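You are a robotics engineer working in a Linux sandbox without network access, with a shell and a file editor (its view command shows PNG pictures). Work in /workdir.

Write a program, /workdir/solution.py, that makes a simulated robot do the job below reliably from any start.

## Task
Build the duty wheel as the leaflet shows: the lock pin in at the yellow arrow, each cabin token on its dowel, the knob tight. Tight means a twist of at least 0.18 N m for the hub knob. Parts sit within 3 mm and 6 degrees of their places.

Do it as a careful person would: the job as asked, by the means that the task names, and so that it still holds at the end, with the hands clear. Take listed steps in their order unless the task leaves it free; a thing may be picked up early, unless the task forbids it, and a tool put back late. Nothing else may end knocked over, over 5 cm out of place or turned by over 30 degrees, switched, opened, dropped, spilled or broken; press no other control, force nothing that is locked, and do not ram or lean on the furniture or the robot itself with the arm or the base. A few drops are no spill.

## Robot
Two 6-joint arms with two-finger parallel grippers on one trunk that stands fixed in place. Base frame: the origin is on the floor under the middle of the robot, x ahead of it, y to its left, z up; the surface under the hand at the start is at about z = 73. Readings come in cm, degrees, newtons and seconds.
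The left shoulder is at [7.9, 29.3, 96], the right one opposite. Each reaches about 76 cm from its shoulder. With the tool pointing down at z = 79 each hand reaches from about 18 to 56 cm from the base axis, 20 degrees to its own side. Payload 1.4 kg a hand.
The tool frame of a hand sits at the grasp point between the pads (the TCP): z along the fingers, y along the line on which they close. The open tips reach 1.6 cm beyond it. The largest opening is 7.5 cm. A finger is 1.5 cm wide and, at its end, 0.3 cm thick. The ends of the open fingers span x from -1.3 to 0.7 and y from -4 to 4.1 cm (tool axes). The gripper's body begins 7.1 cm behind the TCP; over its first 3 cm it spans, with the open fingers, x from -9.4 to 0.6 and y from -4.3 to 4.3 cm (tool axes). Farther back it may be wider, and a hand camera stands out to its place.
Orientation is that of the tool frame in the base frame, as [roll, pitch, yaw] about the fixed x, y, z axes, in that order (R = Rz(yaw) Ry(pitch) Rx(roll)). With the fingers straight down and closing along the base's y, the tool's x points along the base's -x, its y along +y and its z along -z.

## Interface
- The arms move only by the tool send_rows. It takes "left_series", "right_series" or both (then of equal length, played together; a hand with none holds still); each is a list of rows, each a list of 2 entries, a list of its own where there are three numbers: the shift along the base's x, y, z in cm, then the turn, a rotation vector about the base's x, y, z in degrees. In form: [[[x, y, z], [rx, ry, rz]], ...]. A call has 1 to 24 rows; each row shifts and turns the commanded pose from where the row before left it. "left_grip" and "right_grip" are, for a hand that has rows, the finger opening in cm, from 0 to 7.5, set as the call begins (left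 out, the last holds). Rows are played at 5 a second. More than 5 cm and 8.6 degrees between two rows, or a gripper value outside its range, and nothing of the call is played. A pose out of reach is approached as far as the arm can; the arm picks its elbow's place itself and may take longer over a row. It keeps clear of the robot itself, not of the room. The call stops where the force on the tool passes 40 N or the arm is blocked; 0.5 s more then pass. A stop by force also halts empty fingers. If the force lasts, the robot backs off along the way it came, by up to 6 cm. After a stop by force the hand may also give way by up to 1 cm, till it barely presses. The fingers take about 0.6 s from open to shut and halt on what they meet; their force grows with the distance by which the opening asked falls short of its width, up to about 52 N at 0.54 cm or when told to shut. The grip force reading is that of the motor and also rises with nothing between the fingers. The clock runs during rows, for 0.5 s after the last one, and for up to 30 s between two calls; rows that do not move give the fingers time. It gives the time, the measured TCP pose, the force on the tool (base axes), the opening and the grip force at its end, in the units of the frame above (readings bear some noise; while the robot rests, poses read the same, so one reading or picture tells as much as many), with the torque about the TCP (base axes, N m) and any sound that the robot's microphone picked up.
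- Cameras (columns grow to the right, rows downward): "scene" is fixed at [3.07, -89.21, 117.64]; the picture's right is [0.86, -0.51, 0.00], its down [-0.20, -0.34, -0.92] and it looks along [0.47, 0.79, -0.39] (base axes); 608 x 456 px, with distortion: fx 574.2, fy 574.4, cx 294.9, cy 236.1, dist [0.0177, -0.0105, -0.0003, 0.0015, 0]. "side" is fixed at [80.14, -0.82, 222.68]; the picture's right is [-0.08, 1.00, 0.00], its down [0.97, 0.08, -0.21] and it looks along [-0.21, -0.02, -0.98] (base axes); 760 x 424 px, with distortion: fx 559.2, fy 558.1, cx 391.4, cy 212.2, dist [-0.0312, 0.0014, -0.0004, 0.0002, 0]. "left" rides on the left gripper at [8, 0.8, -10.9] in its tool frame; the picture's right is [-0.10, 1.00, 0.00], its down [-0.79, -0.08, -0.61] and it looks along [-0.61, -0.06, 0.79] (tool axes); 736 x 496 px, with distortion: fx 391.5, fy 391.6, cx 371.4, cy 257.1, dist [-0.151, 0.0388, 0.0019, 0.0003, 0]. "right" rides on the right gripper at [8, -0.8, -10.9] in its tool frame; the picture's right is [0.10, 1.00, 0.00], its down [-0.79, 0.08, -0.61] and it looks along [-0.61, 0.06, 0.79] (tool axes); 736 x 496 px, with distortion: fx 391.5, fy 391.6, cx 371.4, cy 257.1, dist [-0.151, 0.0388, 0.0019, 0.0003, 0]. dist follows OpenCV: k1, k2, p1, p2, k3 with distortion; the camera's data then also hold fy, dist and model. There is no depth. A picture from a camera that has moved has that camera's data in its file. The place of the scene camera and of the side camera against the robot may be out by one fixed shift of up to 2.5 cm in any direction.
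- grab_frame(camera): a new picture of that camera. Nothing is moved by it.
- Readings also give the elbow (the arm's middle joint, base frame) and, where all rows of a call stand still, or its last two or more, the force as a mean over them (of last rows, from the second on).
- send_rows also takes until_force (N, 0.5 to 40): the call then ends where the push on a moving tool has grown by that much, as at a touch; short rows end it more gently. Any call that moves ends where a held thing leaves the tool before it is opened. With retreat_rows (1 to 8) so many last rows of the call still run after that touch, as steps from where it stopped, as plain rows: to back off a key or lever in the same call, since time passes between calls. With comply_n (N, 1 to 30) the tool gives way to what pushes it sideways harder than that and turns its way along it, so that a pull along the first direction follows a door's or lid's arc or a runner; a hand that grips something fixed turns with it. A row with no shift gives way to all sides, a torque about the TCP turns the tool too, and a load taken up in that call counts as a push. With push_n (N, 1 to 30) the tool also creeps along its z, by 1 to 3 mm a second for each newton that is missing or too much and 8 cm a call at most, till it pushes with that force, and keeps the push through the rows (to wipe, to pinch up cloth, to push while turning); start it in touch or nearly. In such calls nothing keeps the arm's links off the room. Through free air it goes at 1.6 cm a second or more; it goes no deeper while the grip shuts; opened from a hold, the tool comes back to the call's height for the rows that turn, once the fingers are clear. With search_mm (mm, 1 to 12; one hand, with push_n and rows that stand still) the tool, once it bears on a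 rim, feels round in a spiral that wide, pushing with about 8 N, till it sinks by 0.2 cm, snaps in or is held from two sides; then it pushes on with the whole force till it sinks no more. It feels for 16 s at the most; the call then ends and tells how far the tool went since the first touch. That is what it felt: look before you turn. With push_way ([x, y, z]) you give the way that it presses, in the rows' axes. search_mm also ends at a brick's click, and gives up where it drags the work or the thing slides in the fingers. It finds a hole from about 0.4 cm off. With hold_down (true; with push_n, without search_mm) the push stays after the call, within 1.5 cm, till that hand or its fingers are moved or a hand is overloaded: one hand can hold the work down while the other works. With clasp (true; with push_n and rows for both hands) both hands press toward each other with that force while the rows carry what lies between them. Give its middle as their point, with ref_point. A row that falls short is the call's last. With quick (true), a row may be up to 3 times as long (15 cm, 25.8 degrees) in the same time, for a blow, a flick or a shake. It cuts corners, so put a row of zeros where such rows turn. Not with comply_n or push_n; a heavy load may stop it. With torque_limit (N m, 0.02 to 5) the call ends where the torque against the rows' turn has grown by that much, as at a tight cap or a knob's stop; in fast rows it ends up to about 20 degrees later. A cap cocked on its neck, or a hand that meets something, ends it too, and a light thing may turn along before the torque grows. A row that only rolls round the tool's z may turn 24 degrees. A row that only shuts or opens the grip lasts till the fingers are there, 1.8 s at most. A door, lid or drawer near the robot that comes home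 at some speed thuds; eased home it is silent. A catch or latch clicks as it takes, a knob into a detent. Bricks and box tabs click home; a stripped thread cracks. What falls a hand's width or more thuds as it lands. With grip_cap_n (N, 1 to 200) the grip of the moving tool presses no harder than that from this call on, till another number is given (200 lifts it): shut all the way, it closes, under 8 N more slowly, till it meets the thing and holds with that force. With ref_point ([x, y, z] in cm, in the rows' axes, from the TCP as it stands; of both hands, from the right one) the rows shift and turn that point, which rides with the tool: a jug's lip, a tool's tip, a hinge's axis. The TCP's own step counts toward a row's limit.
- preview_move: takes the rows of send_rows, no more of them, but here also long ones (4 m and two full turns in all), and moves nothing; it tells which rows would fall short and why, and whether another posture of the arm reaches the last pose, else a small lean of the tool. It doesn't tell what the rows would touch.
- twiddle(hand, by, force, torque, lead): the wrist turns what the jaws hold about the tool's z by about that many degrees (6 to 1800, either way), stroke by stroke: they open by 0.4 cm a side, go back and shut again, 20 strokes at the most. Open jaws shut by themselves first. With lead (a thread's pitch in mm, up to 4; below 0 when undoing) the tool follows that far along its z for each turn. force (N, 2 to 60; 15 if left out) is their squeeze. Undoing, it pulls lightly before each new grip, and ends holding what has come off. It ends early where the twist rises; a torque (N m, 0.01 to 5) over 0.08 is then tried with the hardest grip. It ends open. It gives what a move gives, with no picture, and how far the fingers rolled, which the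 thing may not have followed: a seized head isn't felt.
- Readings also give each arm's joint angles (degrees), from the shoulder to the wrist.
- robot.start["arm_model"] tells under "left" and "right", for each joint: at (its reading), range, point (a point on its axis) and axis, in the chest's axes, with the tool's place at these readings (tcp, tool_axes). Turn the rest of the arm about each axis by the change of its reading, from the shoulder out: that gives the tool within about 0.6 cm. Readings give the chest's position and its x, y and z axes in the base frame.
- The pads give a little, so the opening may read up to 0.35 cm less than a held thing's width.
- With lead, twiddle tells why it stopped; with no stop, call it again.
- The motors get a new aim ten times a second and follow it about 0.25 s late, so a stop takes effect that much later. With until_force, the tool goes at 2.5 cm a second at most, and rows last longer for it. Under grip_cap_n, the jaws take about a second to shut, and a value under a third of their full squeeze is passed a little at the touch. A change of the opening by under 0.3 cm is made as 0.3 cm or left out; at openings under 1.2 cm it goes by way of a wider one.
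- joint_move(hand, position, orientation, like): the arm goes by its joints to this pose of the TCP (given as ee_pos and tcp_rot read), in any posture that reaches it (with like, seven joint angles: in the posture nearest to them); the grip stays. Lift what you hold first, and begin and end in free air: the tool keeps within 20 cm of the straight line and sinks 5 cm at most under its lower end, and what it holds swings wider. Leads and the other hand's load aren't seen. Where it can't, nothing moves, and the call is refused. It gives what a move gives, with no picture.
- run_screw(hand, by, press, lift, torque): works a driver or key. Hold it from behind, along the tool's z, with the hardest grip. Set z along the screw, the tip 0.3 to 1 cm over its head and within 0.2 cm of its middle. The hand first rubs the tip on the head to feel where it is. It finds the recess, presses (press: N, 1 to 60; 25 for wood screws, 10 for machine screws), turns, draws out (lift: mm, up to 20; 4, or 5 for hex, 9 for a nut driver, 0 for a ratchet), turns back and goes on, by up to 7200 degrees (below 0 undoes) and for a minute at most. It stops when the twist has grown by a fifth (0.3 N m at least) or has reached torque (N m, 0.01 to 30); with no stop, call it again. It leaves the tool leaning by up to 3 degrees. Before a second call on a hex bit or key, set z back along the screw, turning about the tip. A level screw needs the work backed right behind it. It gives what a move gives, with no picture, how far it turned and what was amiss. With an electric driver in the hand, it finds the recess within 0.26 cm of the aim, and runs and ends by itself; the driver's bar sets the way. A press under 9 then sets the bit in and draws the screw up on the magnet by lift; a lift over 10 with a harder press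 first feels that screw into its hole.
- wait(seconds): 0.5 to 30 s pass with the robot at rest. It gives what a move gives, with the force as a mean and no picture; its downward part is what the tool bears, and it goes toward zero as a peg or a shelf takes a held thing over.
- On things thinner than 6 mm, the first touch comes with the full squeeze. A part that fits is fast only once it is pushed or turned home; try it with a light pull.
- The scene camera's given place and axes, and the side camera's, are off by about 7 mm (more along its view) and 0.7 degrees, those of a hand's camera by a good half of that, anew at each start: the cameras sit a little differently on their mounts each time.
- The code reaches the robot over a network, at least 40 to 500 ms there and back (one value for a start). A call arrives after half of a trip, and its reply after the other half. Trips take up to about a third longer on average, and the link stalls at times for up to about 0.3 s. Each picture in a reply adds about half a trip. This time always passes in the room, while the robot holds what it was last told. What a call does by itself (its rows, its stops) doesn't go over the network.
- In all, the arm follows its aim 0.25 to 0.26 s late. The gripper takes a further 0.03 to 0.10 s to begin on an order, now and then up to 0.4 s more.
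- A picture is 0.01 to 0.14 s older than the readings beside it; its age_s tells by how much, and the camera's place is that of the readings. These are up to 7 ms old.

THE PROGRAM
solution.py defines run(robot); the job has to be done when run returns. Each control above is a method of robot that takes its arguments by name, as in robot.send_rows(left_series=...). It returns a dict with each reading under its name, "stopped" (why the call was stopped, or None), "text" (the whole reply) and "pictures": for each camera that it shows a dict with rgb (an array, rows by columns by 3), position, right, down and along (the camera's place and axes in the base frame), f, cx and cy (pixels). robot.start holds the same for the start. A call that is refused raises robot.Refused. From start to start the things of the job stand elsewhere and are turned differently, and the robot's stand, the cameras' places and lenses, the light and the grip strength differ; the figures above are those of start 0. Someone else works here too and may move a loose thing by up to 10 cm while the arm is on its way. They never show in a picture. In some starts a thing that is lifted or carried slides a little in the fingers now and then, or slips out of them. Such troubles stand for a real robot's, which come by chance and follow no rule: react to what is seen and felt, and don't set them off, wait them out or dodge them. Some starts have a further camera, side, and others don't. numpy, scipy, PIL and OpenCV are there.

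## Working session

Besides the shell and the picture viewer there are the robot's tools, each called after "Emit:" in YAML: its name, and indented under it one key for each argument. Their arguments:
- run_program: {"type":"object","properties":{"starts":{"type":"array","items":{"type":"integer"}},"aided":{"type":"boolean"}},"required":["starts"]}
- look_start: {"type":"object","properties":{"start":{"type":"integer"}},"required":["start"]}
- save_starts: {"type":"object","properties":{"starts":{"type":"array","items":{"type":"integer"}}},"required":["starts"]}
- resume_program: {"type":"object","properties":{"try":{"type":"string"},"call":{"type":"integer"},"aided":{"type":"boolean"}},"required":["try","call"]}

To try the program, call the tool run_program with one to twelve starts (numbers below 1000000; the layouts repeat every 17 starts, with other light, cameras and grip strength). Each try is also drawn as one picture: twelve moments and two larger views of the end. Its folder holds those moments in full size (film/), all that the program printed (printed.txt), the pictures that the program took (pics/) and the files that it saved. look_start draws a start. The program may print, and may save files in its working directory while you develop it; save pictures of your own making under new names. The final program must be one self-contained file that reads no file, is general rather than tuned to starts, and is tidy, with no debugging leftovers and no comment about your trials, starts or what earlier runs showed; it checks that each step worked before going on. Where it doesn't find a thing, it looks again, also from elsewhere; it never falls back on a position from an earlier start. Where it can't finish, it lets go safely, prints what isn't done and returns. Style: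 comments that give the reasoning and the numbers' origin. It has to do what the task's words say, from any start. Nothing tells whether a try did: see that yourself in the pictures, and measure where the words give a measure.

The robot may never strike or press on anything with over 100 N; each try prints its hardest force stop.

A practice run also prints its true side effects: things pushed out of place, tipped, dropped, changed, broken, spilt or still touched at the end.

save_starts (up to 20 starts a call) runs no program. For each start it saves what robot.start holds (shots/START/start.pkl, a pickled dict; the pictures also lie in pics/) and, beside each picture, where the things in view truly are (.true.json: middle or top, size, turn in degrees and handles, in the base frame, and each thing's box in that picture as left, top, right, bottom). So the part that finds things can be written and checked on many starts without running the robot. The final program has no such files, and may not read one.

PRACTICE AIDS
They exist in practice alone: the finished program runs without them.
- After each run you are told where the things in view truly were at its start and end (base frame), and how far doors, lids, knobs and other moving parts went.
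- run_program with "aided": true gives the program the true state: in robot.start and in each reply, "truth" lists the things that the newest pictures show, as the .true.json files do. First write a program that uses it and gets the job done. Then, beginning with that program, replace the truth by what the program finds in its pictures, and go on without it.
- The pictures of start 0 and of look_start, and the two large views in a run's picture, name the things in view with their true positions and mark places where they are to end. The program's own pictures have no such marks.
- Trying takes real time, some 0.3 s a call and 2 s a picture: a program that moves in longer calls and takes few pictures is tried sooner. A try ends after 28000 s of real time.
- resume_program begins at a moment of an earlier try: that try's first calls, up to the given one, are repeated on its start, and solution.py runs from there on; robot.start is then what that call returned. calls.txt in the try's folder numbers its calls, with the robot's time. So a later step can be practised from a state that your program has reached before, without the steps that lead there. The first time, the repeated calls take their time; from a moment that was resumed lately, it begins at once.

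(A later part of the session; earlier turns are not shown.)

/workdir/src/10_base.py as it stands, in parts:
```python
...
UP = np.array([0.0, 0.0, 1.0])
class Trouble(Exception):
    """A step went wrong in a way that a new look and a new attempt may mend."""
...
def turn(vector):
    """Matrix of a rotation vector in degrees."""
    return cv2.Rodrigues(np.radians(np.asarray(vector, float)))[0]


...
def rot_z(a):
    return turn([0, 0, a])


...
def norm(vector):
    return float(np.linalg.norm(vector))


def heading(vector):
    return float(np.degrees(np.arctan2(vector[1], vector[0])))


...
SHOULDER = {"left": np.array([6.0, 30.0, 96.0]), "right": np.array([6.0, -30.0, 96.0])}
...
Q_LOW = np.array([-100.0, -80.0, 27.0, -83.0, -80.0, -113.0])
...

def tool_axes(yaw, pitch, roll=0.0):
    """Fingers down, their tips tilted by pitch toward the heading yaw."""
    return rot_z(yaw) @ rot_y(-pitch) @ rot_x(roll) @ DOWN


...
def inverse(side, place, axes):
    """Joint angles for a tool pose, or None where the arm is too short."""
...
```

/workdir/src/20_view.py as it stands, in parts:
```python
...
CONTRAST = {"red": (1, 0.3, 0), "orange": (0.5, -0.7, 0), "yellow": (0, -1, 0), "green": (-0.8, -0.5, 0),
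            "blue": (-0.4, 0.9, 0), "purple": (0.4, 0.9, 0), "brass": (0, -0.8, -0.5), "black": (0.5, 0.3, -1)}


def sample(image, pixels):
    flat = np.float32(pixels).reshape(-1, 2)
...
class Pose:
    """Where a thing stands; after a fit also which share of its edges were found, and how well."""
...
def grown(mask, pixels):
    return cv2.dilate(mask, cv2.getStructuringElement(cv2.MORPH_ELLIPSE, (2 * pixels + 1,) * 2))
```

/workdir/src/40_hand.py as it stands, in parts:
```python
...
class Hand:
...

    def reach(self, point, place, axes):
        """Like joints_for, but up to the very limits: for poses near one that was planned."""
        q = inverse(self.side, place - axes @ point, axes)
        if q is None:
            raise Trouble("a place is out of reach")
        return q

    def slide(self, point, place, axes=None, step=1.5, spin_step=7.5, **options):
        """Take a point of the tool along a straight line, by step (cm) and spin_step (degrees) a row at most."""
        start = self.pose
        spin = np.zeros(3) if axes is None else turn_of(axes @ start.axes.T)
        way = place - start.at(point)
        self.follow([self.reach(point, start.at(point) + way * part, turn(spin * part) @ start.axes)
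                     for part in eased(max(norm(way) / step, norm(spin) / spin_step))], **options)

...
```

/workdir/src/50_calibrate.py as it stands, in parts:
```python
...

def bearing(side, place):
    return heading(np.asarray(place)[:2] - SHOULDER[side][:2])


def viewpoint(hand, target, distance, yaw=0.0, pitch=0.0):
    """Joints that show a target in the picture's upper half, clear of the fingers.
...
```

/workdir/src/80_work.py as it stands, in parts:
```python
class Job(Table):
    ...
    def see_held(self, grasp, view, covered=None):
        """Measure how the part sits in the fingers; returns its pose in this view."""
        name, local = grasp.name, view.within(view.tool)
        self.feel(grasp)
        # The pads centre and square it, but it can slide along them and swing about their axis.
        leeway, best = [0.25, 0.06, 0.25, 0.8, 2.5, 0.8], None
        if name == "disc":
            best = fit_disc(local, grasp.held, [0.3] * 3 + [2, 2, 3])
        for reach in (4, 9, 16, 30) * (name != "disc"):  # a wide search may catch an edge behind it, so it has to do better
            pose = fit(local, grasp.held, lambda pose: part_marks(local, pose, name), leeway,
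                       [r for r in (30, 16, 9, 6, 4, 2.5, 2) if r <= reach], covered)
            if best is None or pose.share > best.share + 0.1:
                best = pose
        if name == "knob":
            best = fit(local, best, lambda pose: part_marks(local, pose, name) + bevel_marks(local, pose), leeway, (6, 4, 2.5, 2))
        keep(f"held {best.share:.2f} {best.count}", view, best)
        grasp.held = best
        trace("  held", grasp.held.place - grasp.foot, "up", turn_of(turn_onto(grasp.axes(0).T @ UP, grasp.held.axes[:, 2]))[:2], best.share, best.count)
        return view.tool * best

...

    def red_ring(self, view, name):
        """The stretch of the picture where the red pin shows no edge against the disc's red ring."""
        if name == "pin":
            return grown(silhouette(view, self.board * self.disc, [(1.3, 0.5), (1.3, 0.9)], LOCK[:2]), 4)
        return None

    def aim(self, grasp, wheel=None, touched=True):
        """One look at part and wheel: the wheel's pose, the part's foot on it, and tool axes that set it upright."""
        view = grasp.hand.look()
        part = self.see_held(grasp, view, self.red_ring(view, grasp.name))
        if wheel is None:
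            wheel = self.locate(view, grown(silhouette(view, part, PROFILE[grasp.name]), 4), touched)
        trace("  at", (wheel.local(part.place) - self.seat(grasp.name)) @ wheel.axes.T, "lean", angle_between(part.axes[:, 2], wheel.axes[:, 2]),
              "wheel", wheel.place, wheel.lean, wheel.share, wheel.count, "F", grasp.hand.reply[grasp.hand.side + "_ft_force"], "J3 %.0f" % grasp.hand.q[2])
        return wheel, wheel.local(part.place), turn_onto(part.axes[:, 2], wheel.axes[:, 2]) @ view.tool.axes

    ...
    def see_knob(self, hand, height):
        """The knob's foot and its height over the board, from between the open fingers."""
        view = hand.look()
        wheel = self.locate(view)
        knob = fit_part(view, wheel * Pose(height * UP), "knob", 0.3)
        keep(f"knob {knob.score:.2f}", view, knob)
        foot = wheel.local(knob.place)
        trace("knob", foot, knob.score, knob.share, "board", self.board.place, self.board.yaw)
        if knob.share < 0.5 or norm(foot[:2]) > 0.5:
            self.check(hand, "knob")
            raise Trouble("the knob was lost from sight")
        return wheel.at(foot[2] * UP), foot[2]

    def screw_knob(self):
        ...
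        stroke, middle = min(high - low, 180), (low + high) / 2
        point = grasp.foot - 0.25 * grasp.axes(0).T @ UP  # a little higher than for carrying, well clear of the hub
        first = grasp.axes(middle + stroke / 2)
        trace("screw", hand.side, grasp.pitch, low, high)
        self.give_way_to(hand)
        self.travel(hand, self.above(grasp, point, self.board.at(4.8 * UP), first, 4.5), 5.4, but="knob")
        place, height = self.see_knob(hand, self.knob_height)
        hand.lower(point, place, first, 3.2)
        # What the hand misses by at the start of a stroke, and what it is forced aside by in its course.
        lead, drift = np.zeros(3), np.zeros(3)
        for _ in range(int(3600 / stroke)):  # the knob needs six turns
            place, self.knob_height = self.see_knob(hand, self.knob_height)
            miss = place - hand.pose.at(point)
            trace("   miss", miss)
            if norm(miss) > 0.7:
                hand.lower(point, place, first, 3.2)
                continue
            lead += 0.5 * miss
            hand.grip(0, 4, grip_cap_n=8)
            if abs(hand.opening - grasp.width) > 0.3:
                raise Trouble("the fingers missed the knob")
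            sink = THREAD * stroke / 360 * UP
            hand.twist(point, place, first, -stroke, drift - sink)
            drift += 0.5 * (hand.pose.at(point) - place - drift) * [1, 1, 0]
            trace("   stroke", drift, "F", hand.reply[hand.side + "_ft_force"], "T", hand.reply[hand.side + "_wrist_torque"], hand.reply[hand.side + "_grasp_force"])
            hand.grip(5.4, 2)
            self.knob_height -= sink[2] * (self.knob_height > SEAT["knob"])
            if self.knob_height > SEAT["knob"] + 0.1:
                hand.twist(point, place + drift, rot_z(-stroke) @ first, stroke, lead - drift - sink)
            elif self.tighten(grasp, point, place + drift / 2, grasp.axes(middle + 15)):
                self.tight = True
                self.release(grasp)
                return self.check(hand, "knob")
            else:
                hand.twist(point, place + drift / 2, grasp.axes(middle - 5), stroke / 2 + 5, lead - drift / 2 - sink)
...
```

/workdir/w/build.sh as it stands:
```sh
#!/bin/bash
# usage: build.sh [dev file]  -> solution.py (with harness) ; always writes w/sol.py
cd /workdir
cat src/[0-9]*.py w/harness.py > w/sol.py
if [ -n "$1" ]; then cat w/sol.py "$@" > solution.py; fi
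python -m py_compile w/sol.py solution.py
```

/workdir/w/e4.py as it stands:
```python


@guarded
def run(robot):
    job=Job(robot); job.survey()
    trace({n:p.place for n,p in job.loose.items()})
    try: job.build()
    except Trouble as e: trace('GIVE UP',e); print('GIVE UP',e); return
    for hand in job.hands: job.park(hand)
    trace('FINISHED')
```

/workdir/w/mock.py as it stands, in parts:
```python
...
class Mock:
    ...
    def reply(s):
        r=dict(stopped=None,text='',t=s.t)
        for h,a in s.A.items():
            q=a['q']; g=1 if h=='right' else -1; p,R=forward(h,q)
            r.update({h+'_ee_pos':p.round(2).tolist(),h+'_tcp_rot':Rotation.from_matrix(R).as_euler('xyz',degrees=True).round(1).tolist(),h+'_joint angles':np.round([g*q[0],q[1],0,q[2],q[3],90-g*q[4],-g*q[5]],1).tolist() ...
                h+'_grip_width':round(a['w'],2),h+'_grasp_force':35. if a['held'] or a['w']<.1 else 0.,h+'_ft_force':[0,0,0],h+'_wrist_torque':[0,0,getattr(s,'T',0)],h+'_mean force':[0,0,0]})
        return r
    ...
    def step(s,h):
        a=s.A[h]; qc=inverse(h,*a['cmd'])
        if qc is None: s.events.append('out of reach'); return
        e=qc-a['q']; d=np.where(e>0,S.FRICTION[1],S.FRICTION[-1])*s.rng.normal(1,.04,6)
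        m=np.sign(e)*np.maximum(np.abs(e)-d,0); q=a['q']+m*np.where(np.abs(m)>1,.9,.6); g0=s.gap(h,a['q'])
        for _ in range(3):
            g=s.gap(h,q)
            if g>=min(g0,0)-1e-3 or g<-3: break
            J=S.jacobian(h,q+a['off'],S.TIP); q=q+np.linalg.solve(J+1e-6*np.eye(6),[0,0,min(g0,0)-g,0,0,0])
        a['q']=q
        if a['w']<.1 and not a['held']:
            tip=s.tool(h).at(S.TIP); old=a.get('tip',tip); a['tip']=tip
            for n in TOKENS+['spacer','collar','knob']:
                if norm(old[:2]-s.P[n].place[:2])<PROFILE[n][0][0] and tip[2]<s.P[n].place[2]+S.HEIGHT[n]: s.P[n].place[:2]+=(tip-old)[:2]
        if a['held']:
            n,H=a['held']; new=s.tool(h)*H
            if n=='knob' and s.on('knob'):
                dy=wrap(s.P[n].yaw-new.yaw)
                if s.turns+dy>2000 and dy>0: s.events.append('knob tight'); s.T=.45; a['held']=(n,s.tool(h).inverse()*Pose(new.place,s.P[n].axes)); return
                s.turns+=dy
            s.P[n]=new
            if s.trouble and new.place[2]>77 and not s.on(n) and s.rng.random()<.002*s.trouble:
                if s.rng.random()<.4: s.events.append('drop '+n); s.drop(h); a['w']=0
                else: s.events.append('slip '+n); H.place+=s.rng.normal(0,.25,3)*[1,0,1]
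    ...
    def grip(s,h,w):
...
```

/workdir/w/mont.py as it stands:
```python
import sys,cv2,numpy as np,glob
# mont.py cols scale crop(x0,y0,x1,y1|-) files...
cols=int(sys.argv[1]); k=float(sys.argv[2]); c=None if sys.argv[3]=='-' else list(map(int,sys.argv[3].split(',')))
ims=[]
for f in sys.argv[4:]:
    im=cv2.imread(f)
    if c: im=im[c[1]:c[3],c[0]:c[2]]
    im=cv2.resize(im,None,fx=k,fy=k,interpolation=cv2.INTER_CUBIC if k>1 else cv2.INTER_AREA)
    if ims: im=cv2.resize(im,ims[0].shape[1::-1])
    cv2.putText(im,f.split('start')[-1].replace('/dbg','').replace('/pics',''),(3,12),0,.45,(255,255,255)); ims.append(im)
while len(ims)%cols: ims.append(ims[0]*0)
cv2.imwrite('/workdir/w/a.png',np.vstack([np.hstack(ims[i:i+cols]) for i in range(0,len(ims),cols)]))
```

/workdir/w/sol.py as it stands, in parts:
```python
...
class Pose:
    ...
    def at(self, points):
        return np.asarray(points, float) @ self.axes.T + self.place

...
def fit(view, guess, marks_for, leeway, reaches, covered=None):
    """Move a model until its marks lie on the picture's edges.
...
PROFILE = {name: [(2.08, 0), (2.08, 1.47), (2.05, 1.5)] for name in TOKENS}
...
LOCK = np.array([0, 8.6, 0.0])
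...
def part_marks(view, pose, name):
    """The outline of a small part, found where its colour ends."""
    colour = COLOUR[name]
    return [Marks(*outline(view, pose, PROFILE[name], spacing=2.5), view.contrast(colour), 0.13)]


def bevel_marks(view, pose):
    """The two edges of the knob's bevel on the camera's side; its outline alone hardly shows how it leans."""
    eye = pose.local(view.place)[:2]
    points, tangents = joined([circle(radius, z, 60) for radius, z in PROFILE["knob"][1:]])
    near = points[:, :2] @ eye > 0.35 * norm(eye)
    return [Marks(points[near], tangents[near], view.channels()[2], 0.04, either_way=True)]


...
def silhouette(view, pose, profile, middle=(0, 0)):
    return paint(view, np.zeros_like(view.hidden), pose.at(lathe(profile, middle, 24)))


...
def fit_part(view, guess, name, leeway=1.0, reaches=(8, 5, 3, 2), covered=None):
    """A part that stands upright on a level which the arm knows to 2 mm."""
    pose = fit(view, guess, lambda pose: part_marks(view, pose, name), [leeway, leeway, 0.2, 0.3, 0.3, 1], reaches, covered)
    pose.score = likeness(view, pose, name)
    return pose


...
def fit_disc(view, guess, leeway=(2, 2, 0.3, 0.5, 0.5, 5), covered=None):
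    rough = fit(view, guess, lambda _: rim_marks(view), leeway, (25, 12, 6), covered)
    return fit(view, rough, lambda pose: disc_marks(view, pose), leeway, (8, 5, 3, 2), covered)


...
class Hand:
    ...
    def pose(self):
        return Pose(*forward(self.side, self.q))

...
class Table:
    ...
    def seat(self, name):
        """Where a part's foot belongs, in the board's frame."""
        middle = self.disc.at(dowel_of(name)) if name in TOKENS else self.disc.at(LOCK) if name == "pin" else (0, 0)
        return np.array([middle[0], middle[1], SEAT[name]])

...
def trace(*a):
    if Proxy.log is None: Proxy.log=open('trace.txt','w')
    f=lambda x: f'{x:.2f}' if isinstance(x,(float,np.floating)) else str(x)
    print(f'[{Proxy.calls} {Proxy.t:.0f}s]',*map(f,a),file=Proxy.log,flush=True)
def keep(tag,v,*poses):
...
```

View /workdir/w/a.png

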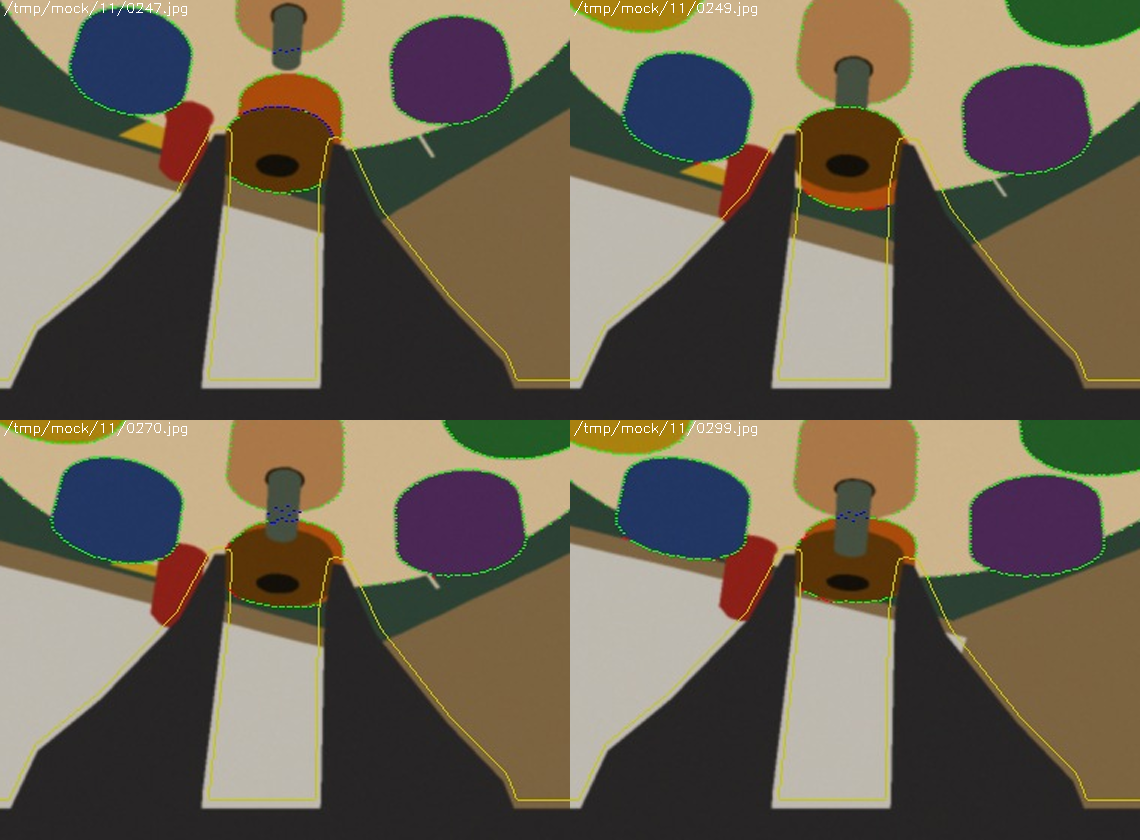

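```bash
cd /workdir && python - <<'E'
import re
p='src/80_work.py'; s=open(p).read()
a=s.index('    def red_ring('); b=s.index('    def aim(')
s=s[:a]+'''    def lookalikes(self, view, name):
        """The stretch of the picture where a part shows no edge, because a like colour lies behind it."""
        covered = np.zeros_like(view.hidden)
        if name == "pin":
            covered += silhouette(view, self.board * self.disc, [(1.3, 0.5), (1.3, 0.9)], LOCK[:2])
        for other in set(LOOKALIKES.get(name, ())) & set(self.built):
            covered += silhouette(view, self.board * Pose(self.seat(other)), PROFILE[other])
        return grown(covered, 4)

'''+s[b:]
s=s.replace('self.red_ring(','self.lookalikes(')
s=s.replace('knob = fit_part(view, wheel * Pose(height * UP), "knob", 0.3)','knob = fit_part(view, wheel * Pose(height * UP), "knob", 0.3, covered=self.lookalikes(view, "knob"))')
open(p,'w').write(s)
p='src/20_view.py'; s=open(p).read()
s=s.replace('''"black": (0.5, 0.3, -1)}
''','''"black": (0.5, 0.3, -1)}
# Parts put on earlier that such a mixture does not tell from the part in hand.
LOOKALIKES = {"red": ["pin"], "orange": ["yellow"], "collar": ["yellow", "orange"], "knob": ["red", "purple", "pin"]}
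''')
open(p,'w').write(s)
p='src/40_hand.py'; s=open(p).read()
a=s.index('    def reach('); b=s.index('    def slide(')
s=s[:a]+'''    def reach(self, point, place, axes):
        """Joints for a pose near one that was planned; where the arm falls short, the hand is pitched to make up for it."""
        forward_pitch = rot_z(bearing(self.side, place)) @ [0, -1, 0]
        for more in np.arange(0, 12, 0.25):
            pitched = turn(more * forward_pitch) @ axes
            q = inverse(self.side, place - pitched @ point, pitched)
            if q is not None and q[2] > Q_LOW[2] - 5:
                return q
        raise Trouble("a place is out of reach")

'''+s[b:]
open(p,'w').write(s)
p='src/50_calibrate.py'; s=open(p).read()
blk='''def bearing(side, place):
    return heading(np.asarray(place)[:2] - SHOULDER[side][:2])


'''
s=s.replace(blk,''); open(p,'w').write(s)
p='src/10_base.py'; s=open(p).read()
s=s.replace('def tool_axes(',blk+'def tool_axes('); open(p,'w').write(s)
E
w/build.sh w/e4.py; nproc; time (for g in "11 0" "1 5" "13 12" "2 3"; do python w/mock.py $g & done; wait)
```

```text
2
13 t=815 not placed: [] events {'knob tight': 40} real 101s
2 t=797 not placed: [] events {'knob tight': 33} real 103s
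1 t=998 not placed: [] events {'knob tight': 35} real 114s
11 t=998 not placed: [] events {'knob tight': 28} real 129s
12 t=757 not placed: [] events {'knob tight': 28} real 96s
3 t=945 not placed: [] events {'knob tight': 38} real 112s
GIVE UP nine attempts to put on the knob have failed
5 t=1358 not placed: ['knob'] events {} real 110s
0 t=1452 not placed: [] events {'knob tight': 24} real 148s
real	4m39.270s
user	7m55.267s
sys	0m16.963s
```

```bash
cd /workdir && grep -E "=====|TROUBLE|MISSED|GIVE|CRASH|FINISHED" /tmp/mock/5/trace.txt | cut -c1-200; echo; grep -E "=====|TROUBLE|GIVE|CRASH|FINISHED" /tmp/mock/0/trace.txt | cut -c1-200; grep -A14 "===== knob" /tmp/mock/5/trace.txt | cut -c1-200 | head -40
```

```text
[50 94s] ===== spacer 2.97 left 47 20.24 -26.12 None
[72 134s] ===== disc 1.57 right 35 -35.54 59.33 None
[110 219s] ===== pin 1.69 right 50 14.55 34.46 None
[131 259s] ===== blue 1.56 left 35 19.70 -6.54 None
[150 299s] ===== yellow 1.04 left 20 -3.05 -32.45 None
[168 333s] ===== red 0.71 left 8 66.55 -32.73 None
[186 369s] ===== green 0.25 left 0 5.78 -25.56 None
[200 396s] MISSED
[208 410s] ===== purple 0.80 left 15 17.42 -19.13 None
[226 444s] ===== orange 1.13 left 25 5.42 -20.43 None
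[244 477s] ===== collar 0.51 left 15 6.66 -26.16 None
[264 512s] ===== knob 1.25 left 35 20.46 -21.15 None
[328 652s] TROUBLE the knob did not stay in its place
[372 741s] TROUBLE the knob is nowhere to be seen
[415 829s] TROUBLE the knob is nowhere to be seen
[458 917s] TROUBLE the knob is nowhere to be seen
[501 1005s] TROUBLE the knob is nowhere to be seen
[544 1093s] TROUBLE the knob is nowhere to be seen
[587 1182s] TROUBLE the knob is nowhere to be seen
[630 1270s] TROUBLE the knob is nowhere to be seen
[673 1358s] TROUBLE the knob is nowhere to be seen
[673 1358s] GIVE UP nine attempts to put on the knob have failed

[50 90s] ===== spacer DRAG
[57 108s] ===== spacer 2.96 left 47 6.95 -35.85 None
[79 147s] ===== disc 1.52 right 30 -52.94 53.05 None
[117 222s] ===== pin 1.57 right 47 -9.29 20.22 None
[157 301s] ===== blue 2.13 right 47 76.54 8.19 None
[175 337s] ===== yellow 1.76 right 40 44.35 16.66 None
[193 371s] ===== red 1.99 left 40 -38.69 -41.47 None
[212 409s] ===== green 0.95 right 20 56.65 28.69 None
[231 449s] ===== purple 1.54 left 35 5.38 -30.87 None
[250 486s] ===== orange 1.86 right 44 51.20 8.84 None
[269 526s] ===== collar 1.56 left 44 -18.29 -35.85 None
[310 608s] ===== knob 1.60 left 47 0.45 -40.89 None
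[412 813s] TROUBLE the knob did not go in
[421 832s] ===== knob 1.60 left 47 0.41 -40.90 None
[529 1047s] TROUBLE the knob did not go in
[538 1066s] ===== knob 2.23 left 40 0.39 -35.90 None
[696 1452s] FINISHED
[264 512s] ===== knob 1.25 left 35 20.46 -21.15 None
[266 516s] far [62.96 51.36 73.04] 1.00
[268 520s] near [62.96 51.36 73.  ] 1.00 miss [-0.    0.03 -0.03] J3 57
[270 525s] near [62.97 51.36 73.  ] 1.00 miss [ 0.03 -0.04  0.01] J3 57
[271 527s] grip 3.30 35.00
[274 534s]   held [-0.03  0.    0.  ] up [ 0.17 -0.13] 0.59 73
[274 534s]   at [ 0.08 -0.05  3.82] lean 0.34 wheel [51.82  7.51 74.38] 0.08 1.00 558 F [0, 0, 0] J3 93
[276 537s]   held [-0.03  0.    0.  ] up [ 0.14 -0.03] 0.56 69
[276 537s]   at [ 0.06 -0.05  1.68] lean 0.02 wheel [51.82  7.5  74.38] 0.07 0.99 691 F [0, 0, 0] J3 95
[278 542s]   held [-0.02  0.   -0.  ] up [ 0.04 -0.18] 0.63 77
[278 542s]   at [-0.01  0.03  0.72] lean 0.09 wheel [51.82  7.5  74.38] 0.02 1.00 722 F [0, 0, 0] J3 96
[282 547s] done knob [-0.02 -0.05  0.04] 0.98 0.98 ray [ 0.67 -0.29 -0.68]
[282 547s] CHECKPOINT knob1
[282 547s] screw left 8 -106.16 53.84
[284 551s] knob [ 0.04 -0.04  4.88] 0.97 0.97 board [51.96  7.4  74.4 ] -90.07
```

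```bash
cd /workdir && sed -n '/screw left 8/,/TROUBLE/p' /tmp/mock/5/trace.txt | cut -c1-200 | tail -22; grep -A24 "===== knob" /tmp/mock/0/trace.txt | cut -c1-200 | head -30; python w/mont.py 2 1.5 180,120,560,400 /tmp/mock/0/dbg/032[2-8].jpg /tmp/mock/5/dbg/032[0-2].jpg
```

```text
[284 551s] knob [ 0.04 -0.04  4.88] 0.97 0.97 board [51.96  7.4  74.4 ] -90.07
[286 556s] knob [ 0.03 -0.03  4.84] 0.98 0.98 board [51.94  7.41 74.4 ] -90.05
[286 556s]    miss [-0.01 -0.02 -0.08]
[289 564s]    stroke [-0.2   0.08  0.  ] F [0, 0, 0] T [0, 0, 0] 35.00
[293 572s] knob [ 0.03 -0.03  4.79] 0.99 0.99 board [51.94  7.41 74.4 ] -90.08
[293 572s]    miss [-0.02 -0.   -0.02]
[296 581s]    stroke [-0.3   0.13  0.  ] F [0, 0, 0] T [0, 0, 0] 35.00
[300 589s] knob [ 0.03 -0.03  4.74] 0.99 0.99 board [51.94  7.42 74.4 ] -90.05
[300 589s]    miss [ 0.01 -0.01  0.  ]
[303 598s]    stroke [-0.34  0.13  0.  ] F [0, 0, 0] T [0, 0, 0] 35.00
[307 606s] knob [ 0.04 -0.03  4.69] 0.99 0.99 board [51.93  7.41 74.4 ] -90.06
[307 606s]    miss [ 0.03 -0.01  0.09]
[310 614s]    stroke [-0.33  0.12  0.  ] F [0, 0, 0] T [0, 0, 0] 35.00
[314 623s] knob [ 0.03 -0.03  4.64] 0.98 0.98 board [51.94  7.41 74.4 ] -90.07
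[314 623s]    miss [-0.01  0.   -0.05]
[317 631s]    stroke [-0.82  0.38  0.  ] F [0, 0, 0] T [0, 0, 0] 35.00
[321 640s] knob [ 0.02 -0.46  4.58] 0.11 0.15 board [51.93  7.41 74.4 ] -90.10
[322 640s] done knob [-0.12 -0.21  0.  ] 0.04 0.05 ray [ 0.39  0.49 -0.78]
[324 644s] done knob [-0.59 -1.41  0.34] 1.00 1.00 ray [ 0.46 -0.23 -0.86]
[326 648s] done knob [-0.09 -0.7  -0.16] 0.23 0.29 ray [ 0.49  0.23 -0.84]
[328 652s] done knob [-0.48 -0.47 -0.14] 0.22 0.28 ray [ 0.12 -0.52 -0.84]
[328 652s] TROUBLE the knob did not stay in its place
[310 608s] ===== knob 1.60 left 47 0.45 -40.89 None
[312 612s] far [58.19 30.38 73.01] 1.00
[314 616s] near [58.15 30.39 73.04] 1.00 miss [-0.03  0.01  0.02] J3 109
[316 621s] near [58.17 30.38 73.04] 1.00 miss [ 0.01 -0.03 -0.01] J3 109
[317 622s] grip 3.30 35.00
[320 629s]   held [ 0.01  0.   -0.  ] up [0.15 0.12] 0.65 75
[320 629s]   at [ 0.04 -0.02  3.94] lean 0.12 wheel [58.21 -7.78 74.39] 0.08 0.99 612 F [0, 0, 0] J3 59
[322 633s]   held [ 0.54 -0.05 -0.77] up [0.09 4.06] 0.73 86
[322 633s]   at [-0.71  0.57  1.77] lean 3.93 wheel [58.21 -7.79 74.39] 0.04 1.00 654 F [0, 0, 0] J3 61
[324 637s]   held [ 0.01  0.   -0.01] up [0.15 0.12] 0.65 75
[324 637s]   at [ 0.75 -0.59  1.62] lean 3.99 wheel [58.2  -7.77 74.39] 0.05 1.00 631 F [0, 0, 0] J3 64
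[326 641s]   held [ 0.53 -0.05 -0.76] up [0.11 4.08] 0.74 87
[326 641s]   at [-0.72  0.55  1.81] lean 3.96 wheel [58.21 -7.79 74.39] 0.09 1.00 655 F [0, 0, 0] J3 61
[328 644s]   held [ 0.01  0.   -0.  ] up [0.16 0.11] 0.65 75
[328 644s]   at [ 0.75 -0.58  1.62] lean 4.09 wheel [58.19 -7.78 74.39] 0.07 1.00 629 F [0, 0, 0] J3 65
[330 649s]   held [ 0.59 -0.05 -0.84] up [-0.04  4.31] 0.72 85
[330 649s]   at [-0.81  0.64  0.86] lean 4.28 wheel [58.2  -7.77 74.4 ] 0.06 1.00 687 F [0, 0, 0] J3 61
[330 649s] MISSED
[332 653s]   held [ 0.53 -0.05 -0.76] up [0.12 4.03] 0.74 87
[332 653s]   at [ 0.05 -0.02  1.58] lean 4.02 wheel [58.23 -7.8  74.4 ] 0.05 1.00 650 F [0, 0, 0] J3 55
[334 657s]   held [ 0.01  0.01 -0.  ] up [0.06 0.24] 0.57 66
[334 657s]   at [ 0.77 -0.57  0.95] lean 3.79 wheel [58.19 -7.77 74.4 ] 0.09 1.00 631 F [0, 0, 0] J3 64
[334 657s] MISSED
[336 661s]   held [ 0.01  0.   -0.  ] up [0.15 0.1 ] 0.65 75
[336 661s]   at [ 0.05 -0.18  1.64] lean 3.95 wheel [58.19 -7.77 74.39] 0.07 1.00 632 F [0, 0, 0] J3 68
--
[421 832s] ===== knob 1.60 left 47 0.41 -40.90 None
[423 834s] far [58.16 30.37 73.02] 1.00
[425 838s] near [58.16 30.38 73.04] 1.00 miss [-0.04  0.01 -0.02] J3 109
[427 842s] near [58.18 30.38 73.04] 1.00 miss [ 0.06 -0.01  0.04] J3 109
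```

View /workdir/w/a.png

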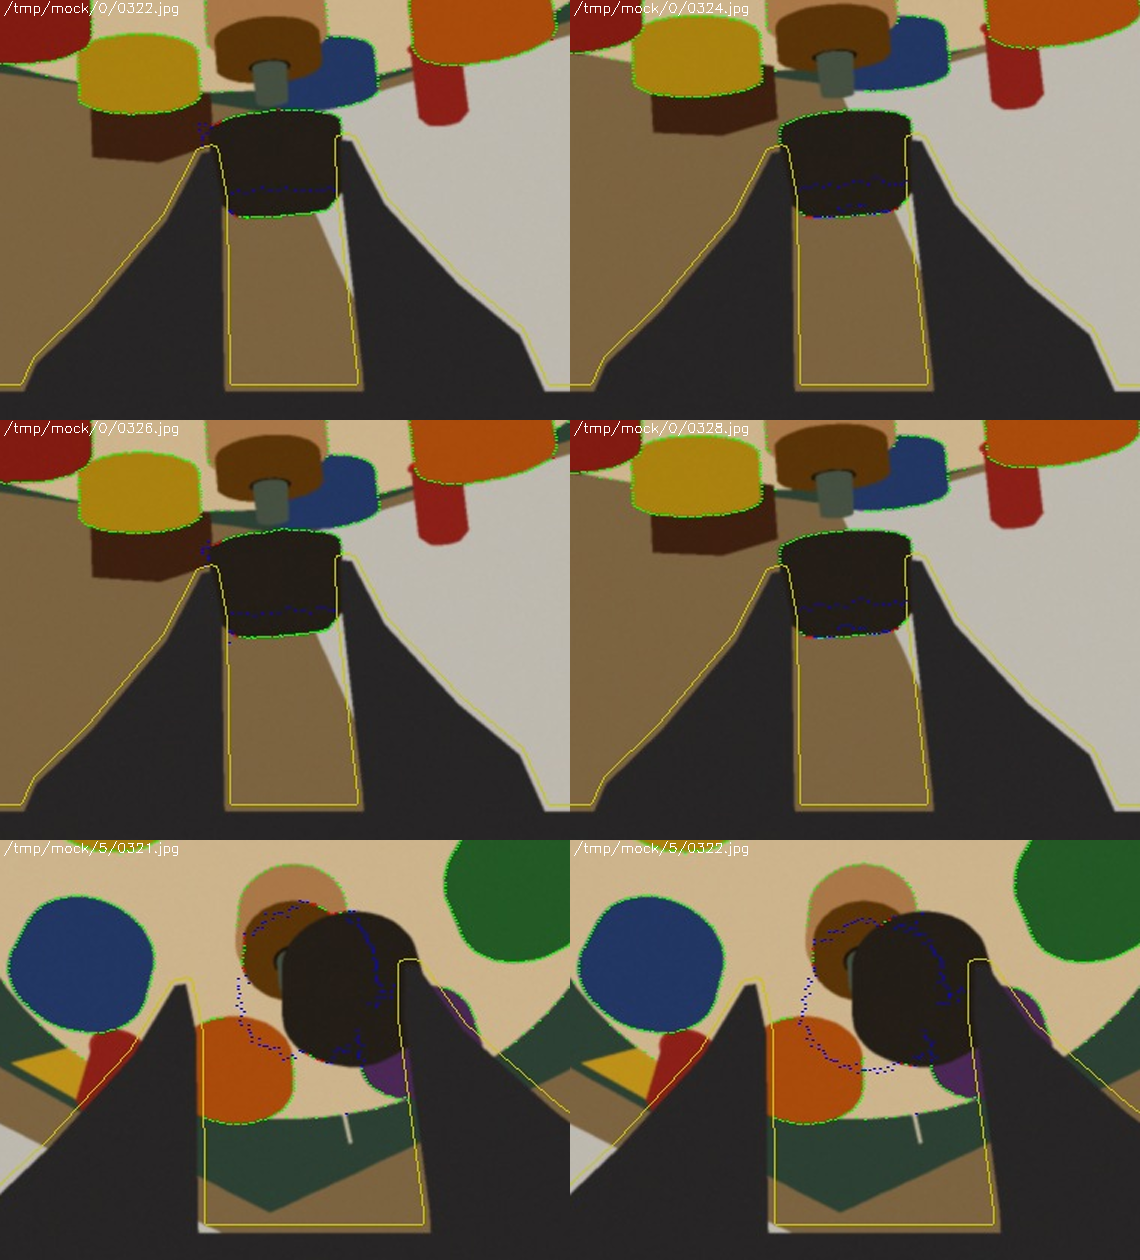

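```bash
cd /workdir && python - <<'E'
p='src/80_work.py'; s=open(p).read()
a=s.index('        # The pads centre and square it'); b=s.index('        keep(f"held')
s=s[:a]+'''        # The pads centre and square it, but it can slide along them and swing about their axis.
        leeway = [0.25, 0.06, 0.25, 0.8, 2.5, 0.8]
        if name == "disc":
            best = fit_disc(local, grasp.held, [0.3] * 3 + [2, 2, 3])
        else:
            fits = [fit(local, grasp.held, lambda pose: part_marks(local, pose, name), leeway,
                        [r for r in (30, 16, 9, 6, 4, 2.5, 2) if r <= reach], covered) for reach in (4, 9, 16, 30)]
            # A wide search may catch an edge behind the part, so the farther it leads, the better it has to do.
            best = max(fits, key=lambda pose: pose.share - 0.35 * norm(pose.place - grasp.held.place))
        if name == "knob":
            best = fit(local, best, lambda pose: part_marks(local, pose, name) + bevel_marks(local, pose),
                       [0.1, 0.06, 0.1, 0.8, 2.5, 0.8], (6, 4, 2.5, 2), covered)
'''+s[b:]
open(p,'w').write(s)
p='w/mock.py'; s=open(p).read()
s=s.replace("                s.turns+=dy\n","                s.turns+=dy\n                if s.turns>60: new.place[:2]=s.P['board'].place[:2]\n")
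open(p,'w').write(s)
E
w/build.sh w/e4.py; (python w/mock.py 0 & python w/mock.py 5; wait); grep -cE "MISSED" /tmp/mock/[05]/trace.txt;  grep -E "TROUBLE" /tmp/mock/[05]/trace.txt
```

```text
0 t=814 not placed: [] events {'knob tight': 21} real 46s
GIVE UP nine attempts to put on the knob have failed
5 t=1358 not placed: ['knob'] events {} real 62s
/tmp/mock/0/trace.txt:0
/tmp/mock/5/trace.txt:1
/tmp/mock/5/trace.txt:[328 652s] TROUBLE the knob did not stay in its place
/tmp/mock/5/trace.txt:[372 741s] TROUBLE the knob is nowhere to be seen
/tmp/mock/5/trace.txt:[415 829s] TROUBLE the knob is nowhere to be seen
/tmp/mock/5/trace.txt:[458 917s] TROUBLE the knob is nowhere to be seen
/tmp/mock/5/trace.txt:[501 1005s] TROUBLE the knob is nowhere to be seen
/tmp/mock/5/trace.txt:[544 1094s] TROUBLE the knob is nowhere to be seen
/tmp/mock/5/trace.txt:[587 1182s] TROUBLE the knob is nowhere to be seen
/tmp/mock/5/trace.txt:[630 1270s] TROUBLE the knob is nowhere to be seen
/tmp/mock/5/trace.txt:[673 1358s] TROUBLE the knob is nowhere to be seen
```

```bash
cd /workdir && python - <<'E'
p='src/80_work.py'; s=open(p).read()
s=s.replace('''        # What the hand misses by at the start of a stroke, and what it is forced aside by in its course.
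''','''        # What the hand misses by at the start of a stroke, and how far the knob seems to move in the
        # course of one: that is the error left in the arm's calibration, and the stroke follows it.
''')
s=s.replace('''            drift += 0.5 * (hand.pose.at(point) - place - drift) * [1, 1, 0]
            trace("   stroke", drift, "F", hand.reply[hand.side + "_ft_force"], "T", hand.reply[hand.side + "_wrist_torque"], hand.reply[hand.side + "_grasp_force"])
            hand.grip(5.4, 2)
''','''            trace("   stroke", drift, hand.pose.at(point) - place, "F", hand.reply[hand.side + "_ft_force"], "T", hand.reply[hand.side + "_wrist_torque"], hand.reply[hand.side + "_grasp_force"])
            hand.grip(5.4, 2)
            if count < 2:
                drift = (self.see_knob(hand, self.knob_height)[0] - place) * [1, 1, 0]
''')
s=s.replace("for _ in range(int(3600 / stroke)):","for count in range(int(3600 / stroke)):")
open(p,'w').write(s)
E
w/build.sh w/e4.py; (python w/mock.py 7 & python w/mock.py 5; wait)
```

```text
5 t=797 not placed: [] events {'knob tight': 32} real 42s
7 t=843 not placed: [] events {'knob tight': 49} real 46s
```

Emit:
run_program:
  starts: [17,23,25]

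```text
start 17: the program ran to its end; ended at 142 s after 84 calls; force stops 0; side effects: none; picture: runs/026_start17/film.png
truly, at the start (base frame, cm): duty board middle [58.4, -7.9, 76.2], turned -89.0 degrees; spacer ring middle [76.3, 38.5, 73.4], turned 67.0 degrees; brass collar middle [60.7, 11.9, 73.4], turned -41.0 degrees; dowel disc middle [48.6, -40.0, 74.2], turned 155.0 degrees; lock pin middle [65.2, -39.7, 75.7], turned -122.0 degrees; blue cabin token middle [42.1, 24.1, 73.7], turned -107.0 degrees; yellow cabin token middle [51.4, 14.2, 73.7], turned 142.0 degrees; red cabin token middle [32.9, 30.6, 73.7], turned -29.0 degrees; green cabin token middle [32.8, 10.3, 73.7], turned 84.0 degrees; purple cabin token middle [47.4, 34.0, 73.7], turned 19.0 degrees; orange cabin token middle [42.3, 14.8, 73.7], turned -143.0 degrees; hub knob middle [58.6, 30.4, 74.1], turned -72.0 degrees; pin holder middle [67.5, -28.0, 74.6], turned -90.0 degrees
truly, at the end (base frame, cm): duty board middle [58.4, -7.9, 76.2], turned -89.0 degrees; spacer ring middle [76.3, 38.5, 73.4], turned 67.0 degrees; brass collar middle [60.7, 11.9, 73.4], turned -41.0 degrees; dowel disc middle [48.6, -40.0, 74.2], turned 155.0 degrees; lock pin middle [65.2, -39.7, 75.7], turned -122.0 degrees; blue cabin token middle [42.1, 24.1, 73.7], turned -107.0 degrees; yellow cabin token middle [51.4, 14.2, 73.7], turned 142.0 degrees; red cabin token middle [32.9, 30.6, 73.7], turned -29.0 degrees; green cabin token middle [32.8, 10.3, 73.7], turned 84.0 degrees; purple cabin token middle [47.4, 34.0, 73.7], turned 19.0 degrees; orange cabin token middle [42.3, 14.8, 73.7], turned -143.0 degrees; hub knob middle [58.6, 30.4, 74.1], turned -72.0 degrees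; pin holder middle [67.5, -28.0, 74.6], turned -90.0 degrees
GIVE UP nine attempts to put on the spacer have failed

start 23: the program ran to its end; ended at 1286 s after 643 calls; force stops 0; side effects: none; picture: runs/026_start23/film.png
truly, at the start (base frame, cm): duty board middle [45.9, -4.9, 76.2], turned -3.0 degrees; spacer ring middle [40.3, 17.3, 73.4], turned -38.0 degrees; brass collar middle [66.6, 11.1, 73.4], turned -92.0 degrees; dowel disc middle [38.2, -39.1, 74.2], turned -50.0 degrees; lock pin middle [65.2, -16.8, 75.7], turned 39.0 degrees; blue cabin token middle [24.9, 17.4, 73.7], turned 168.0 degrees; yellow cabin token middle [49.6, 17.0, 73.7], turned 3.0 degrees; red cabin token middle [29.4, 29.0, 73.7], turned -71.0 degrees; green cabin token middle [32.6, 17.4, 73.7], turned 105.0 degrees; purple cabin token middle [50.2, 32.0, 73.7], turned 31.0 degrees; orange cabin token middle [56.9, 20.5, 73.7], turned -93.0 degrees; hub knob middle [57.9, 35.2, 74.1], turned -97.0 degrees; pin holder middle [62.5, -28.0, 74.6], turned -90.0 degrees
truly, at the end (base frame, cm): duty board middle [42.5, -1.9, 76.2], turned -6.0 degrees; spacer ring middle [42.5, -1.9, 74.8], turned -62.0 degrees; brass collar middle [42.4, -1.9, 78.1], turned -118.0 degrees; dowel disc middle [42.4, -1.9, 76.5], turned -5.0 degrees; lock pin middle [43.3, 6.6, 76.2], turned 64.0 degrees; blue cabin token middle [46.2, 3.5, 76.8], turned 92.0 degrees; yellow cabin token middle [49.0, -2.5, 76.8], turned -20.0 degrees; red cabin token middle [45.2, -7.9, 76.8], turned -120.0 degrees; green cabin token middle [38.6, -7.3, 76.8], turned 69.0 degrees; purple cabin token middle [35.9, -1.3, 76.8], turned -22.0 degrees; orange cabin token middle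 [39.6, 4.1, 76.8], turned -84.0 degrees; hub knob middle [42.5, -1.9, 79.6], turned -168.0 degrees; pin holder middle [62.5, -28.0, 74.6], turned -90.0 degrees

start 25: the program ran to its end; ended at 472 s after 236 calls; force stops 0; side effects: none; picture: runs/026_start25/film.png
truly, at the start (base frame, cm): duty board middle [50.6, -2.5, 76.2], turned -91.0 degrees; spacer ring middle [55.6, 21.0, 73.4], turned 154.0 degrees; brass collar middle [69.1, 25.1, 73.4], turned 99.0 degrees; dowel disc middle [43.7, -38.1, 74.2], turned 153.0 degrees; lock pin middle [71.2, -25.6, 75.7], turned -64.0 degrees; blue cabin token middle [22.8, 28.7, 73.7], turned -33.0 degrees; yellow cabin token middle [47.2, 19.7, 73.7], turned -165.0 degrees; red cabin token middle [29.2, 36.0, 73.7], turned 94.0 degrees; green cabin token middle [26.1, 18.5, 73.7], turned -152.0 degrees; purple cabin token middle [40.4, 42.2, 73.7], turned 169.0 degrees; orange cabin token middle [48.1, 31.0, 73.7], turned 156.0 degrees; hub knob middle [59.4, 33.4, 74.1], turned -12.0 degrees; pin holder middle [62.5, -23.0, 74.6], turned -90.0 degrees
truly, at the end (base frame, cm): duty board middle [50.6, -2.5, 76.2], turned -91.0 degrees; spacer ring middle [50.6, -2.5, 74.9], turned 128.0 degrees; brass collar middle [69.1, 25.1, 73.4], turned 99.0 degrees; dowel disc middle [50.5, -2.5, 76.5], turned -92.0 degrees; lock pin middle [59.2, -2.7, 76.2], turned -44.0 degrees; blue cabin token middle [22.8, 28.7, 73.7], turned -33.0 degrees; yellow cabin token middle [47.2, 19.7, 73.7], turned -165.0 degrees; red cabin token middle [29.2, 36.0, 73.7], turned 94.0 degrees; green cabin token middle [26.1, 18.5, 73.7], turned -152.0 degrees; purple cabin token middle [40.4, 42.2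, 73.7], turned 169.0 degrees; orange cabin token middle [48.1, 31.0, 73.7], turned 156.0 degrees; hub knob middle [59.4, 33.4, 74.1], turned -12.0 degrees
GIVE UP nine attempts to put on the blue have failed
```

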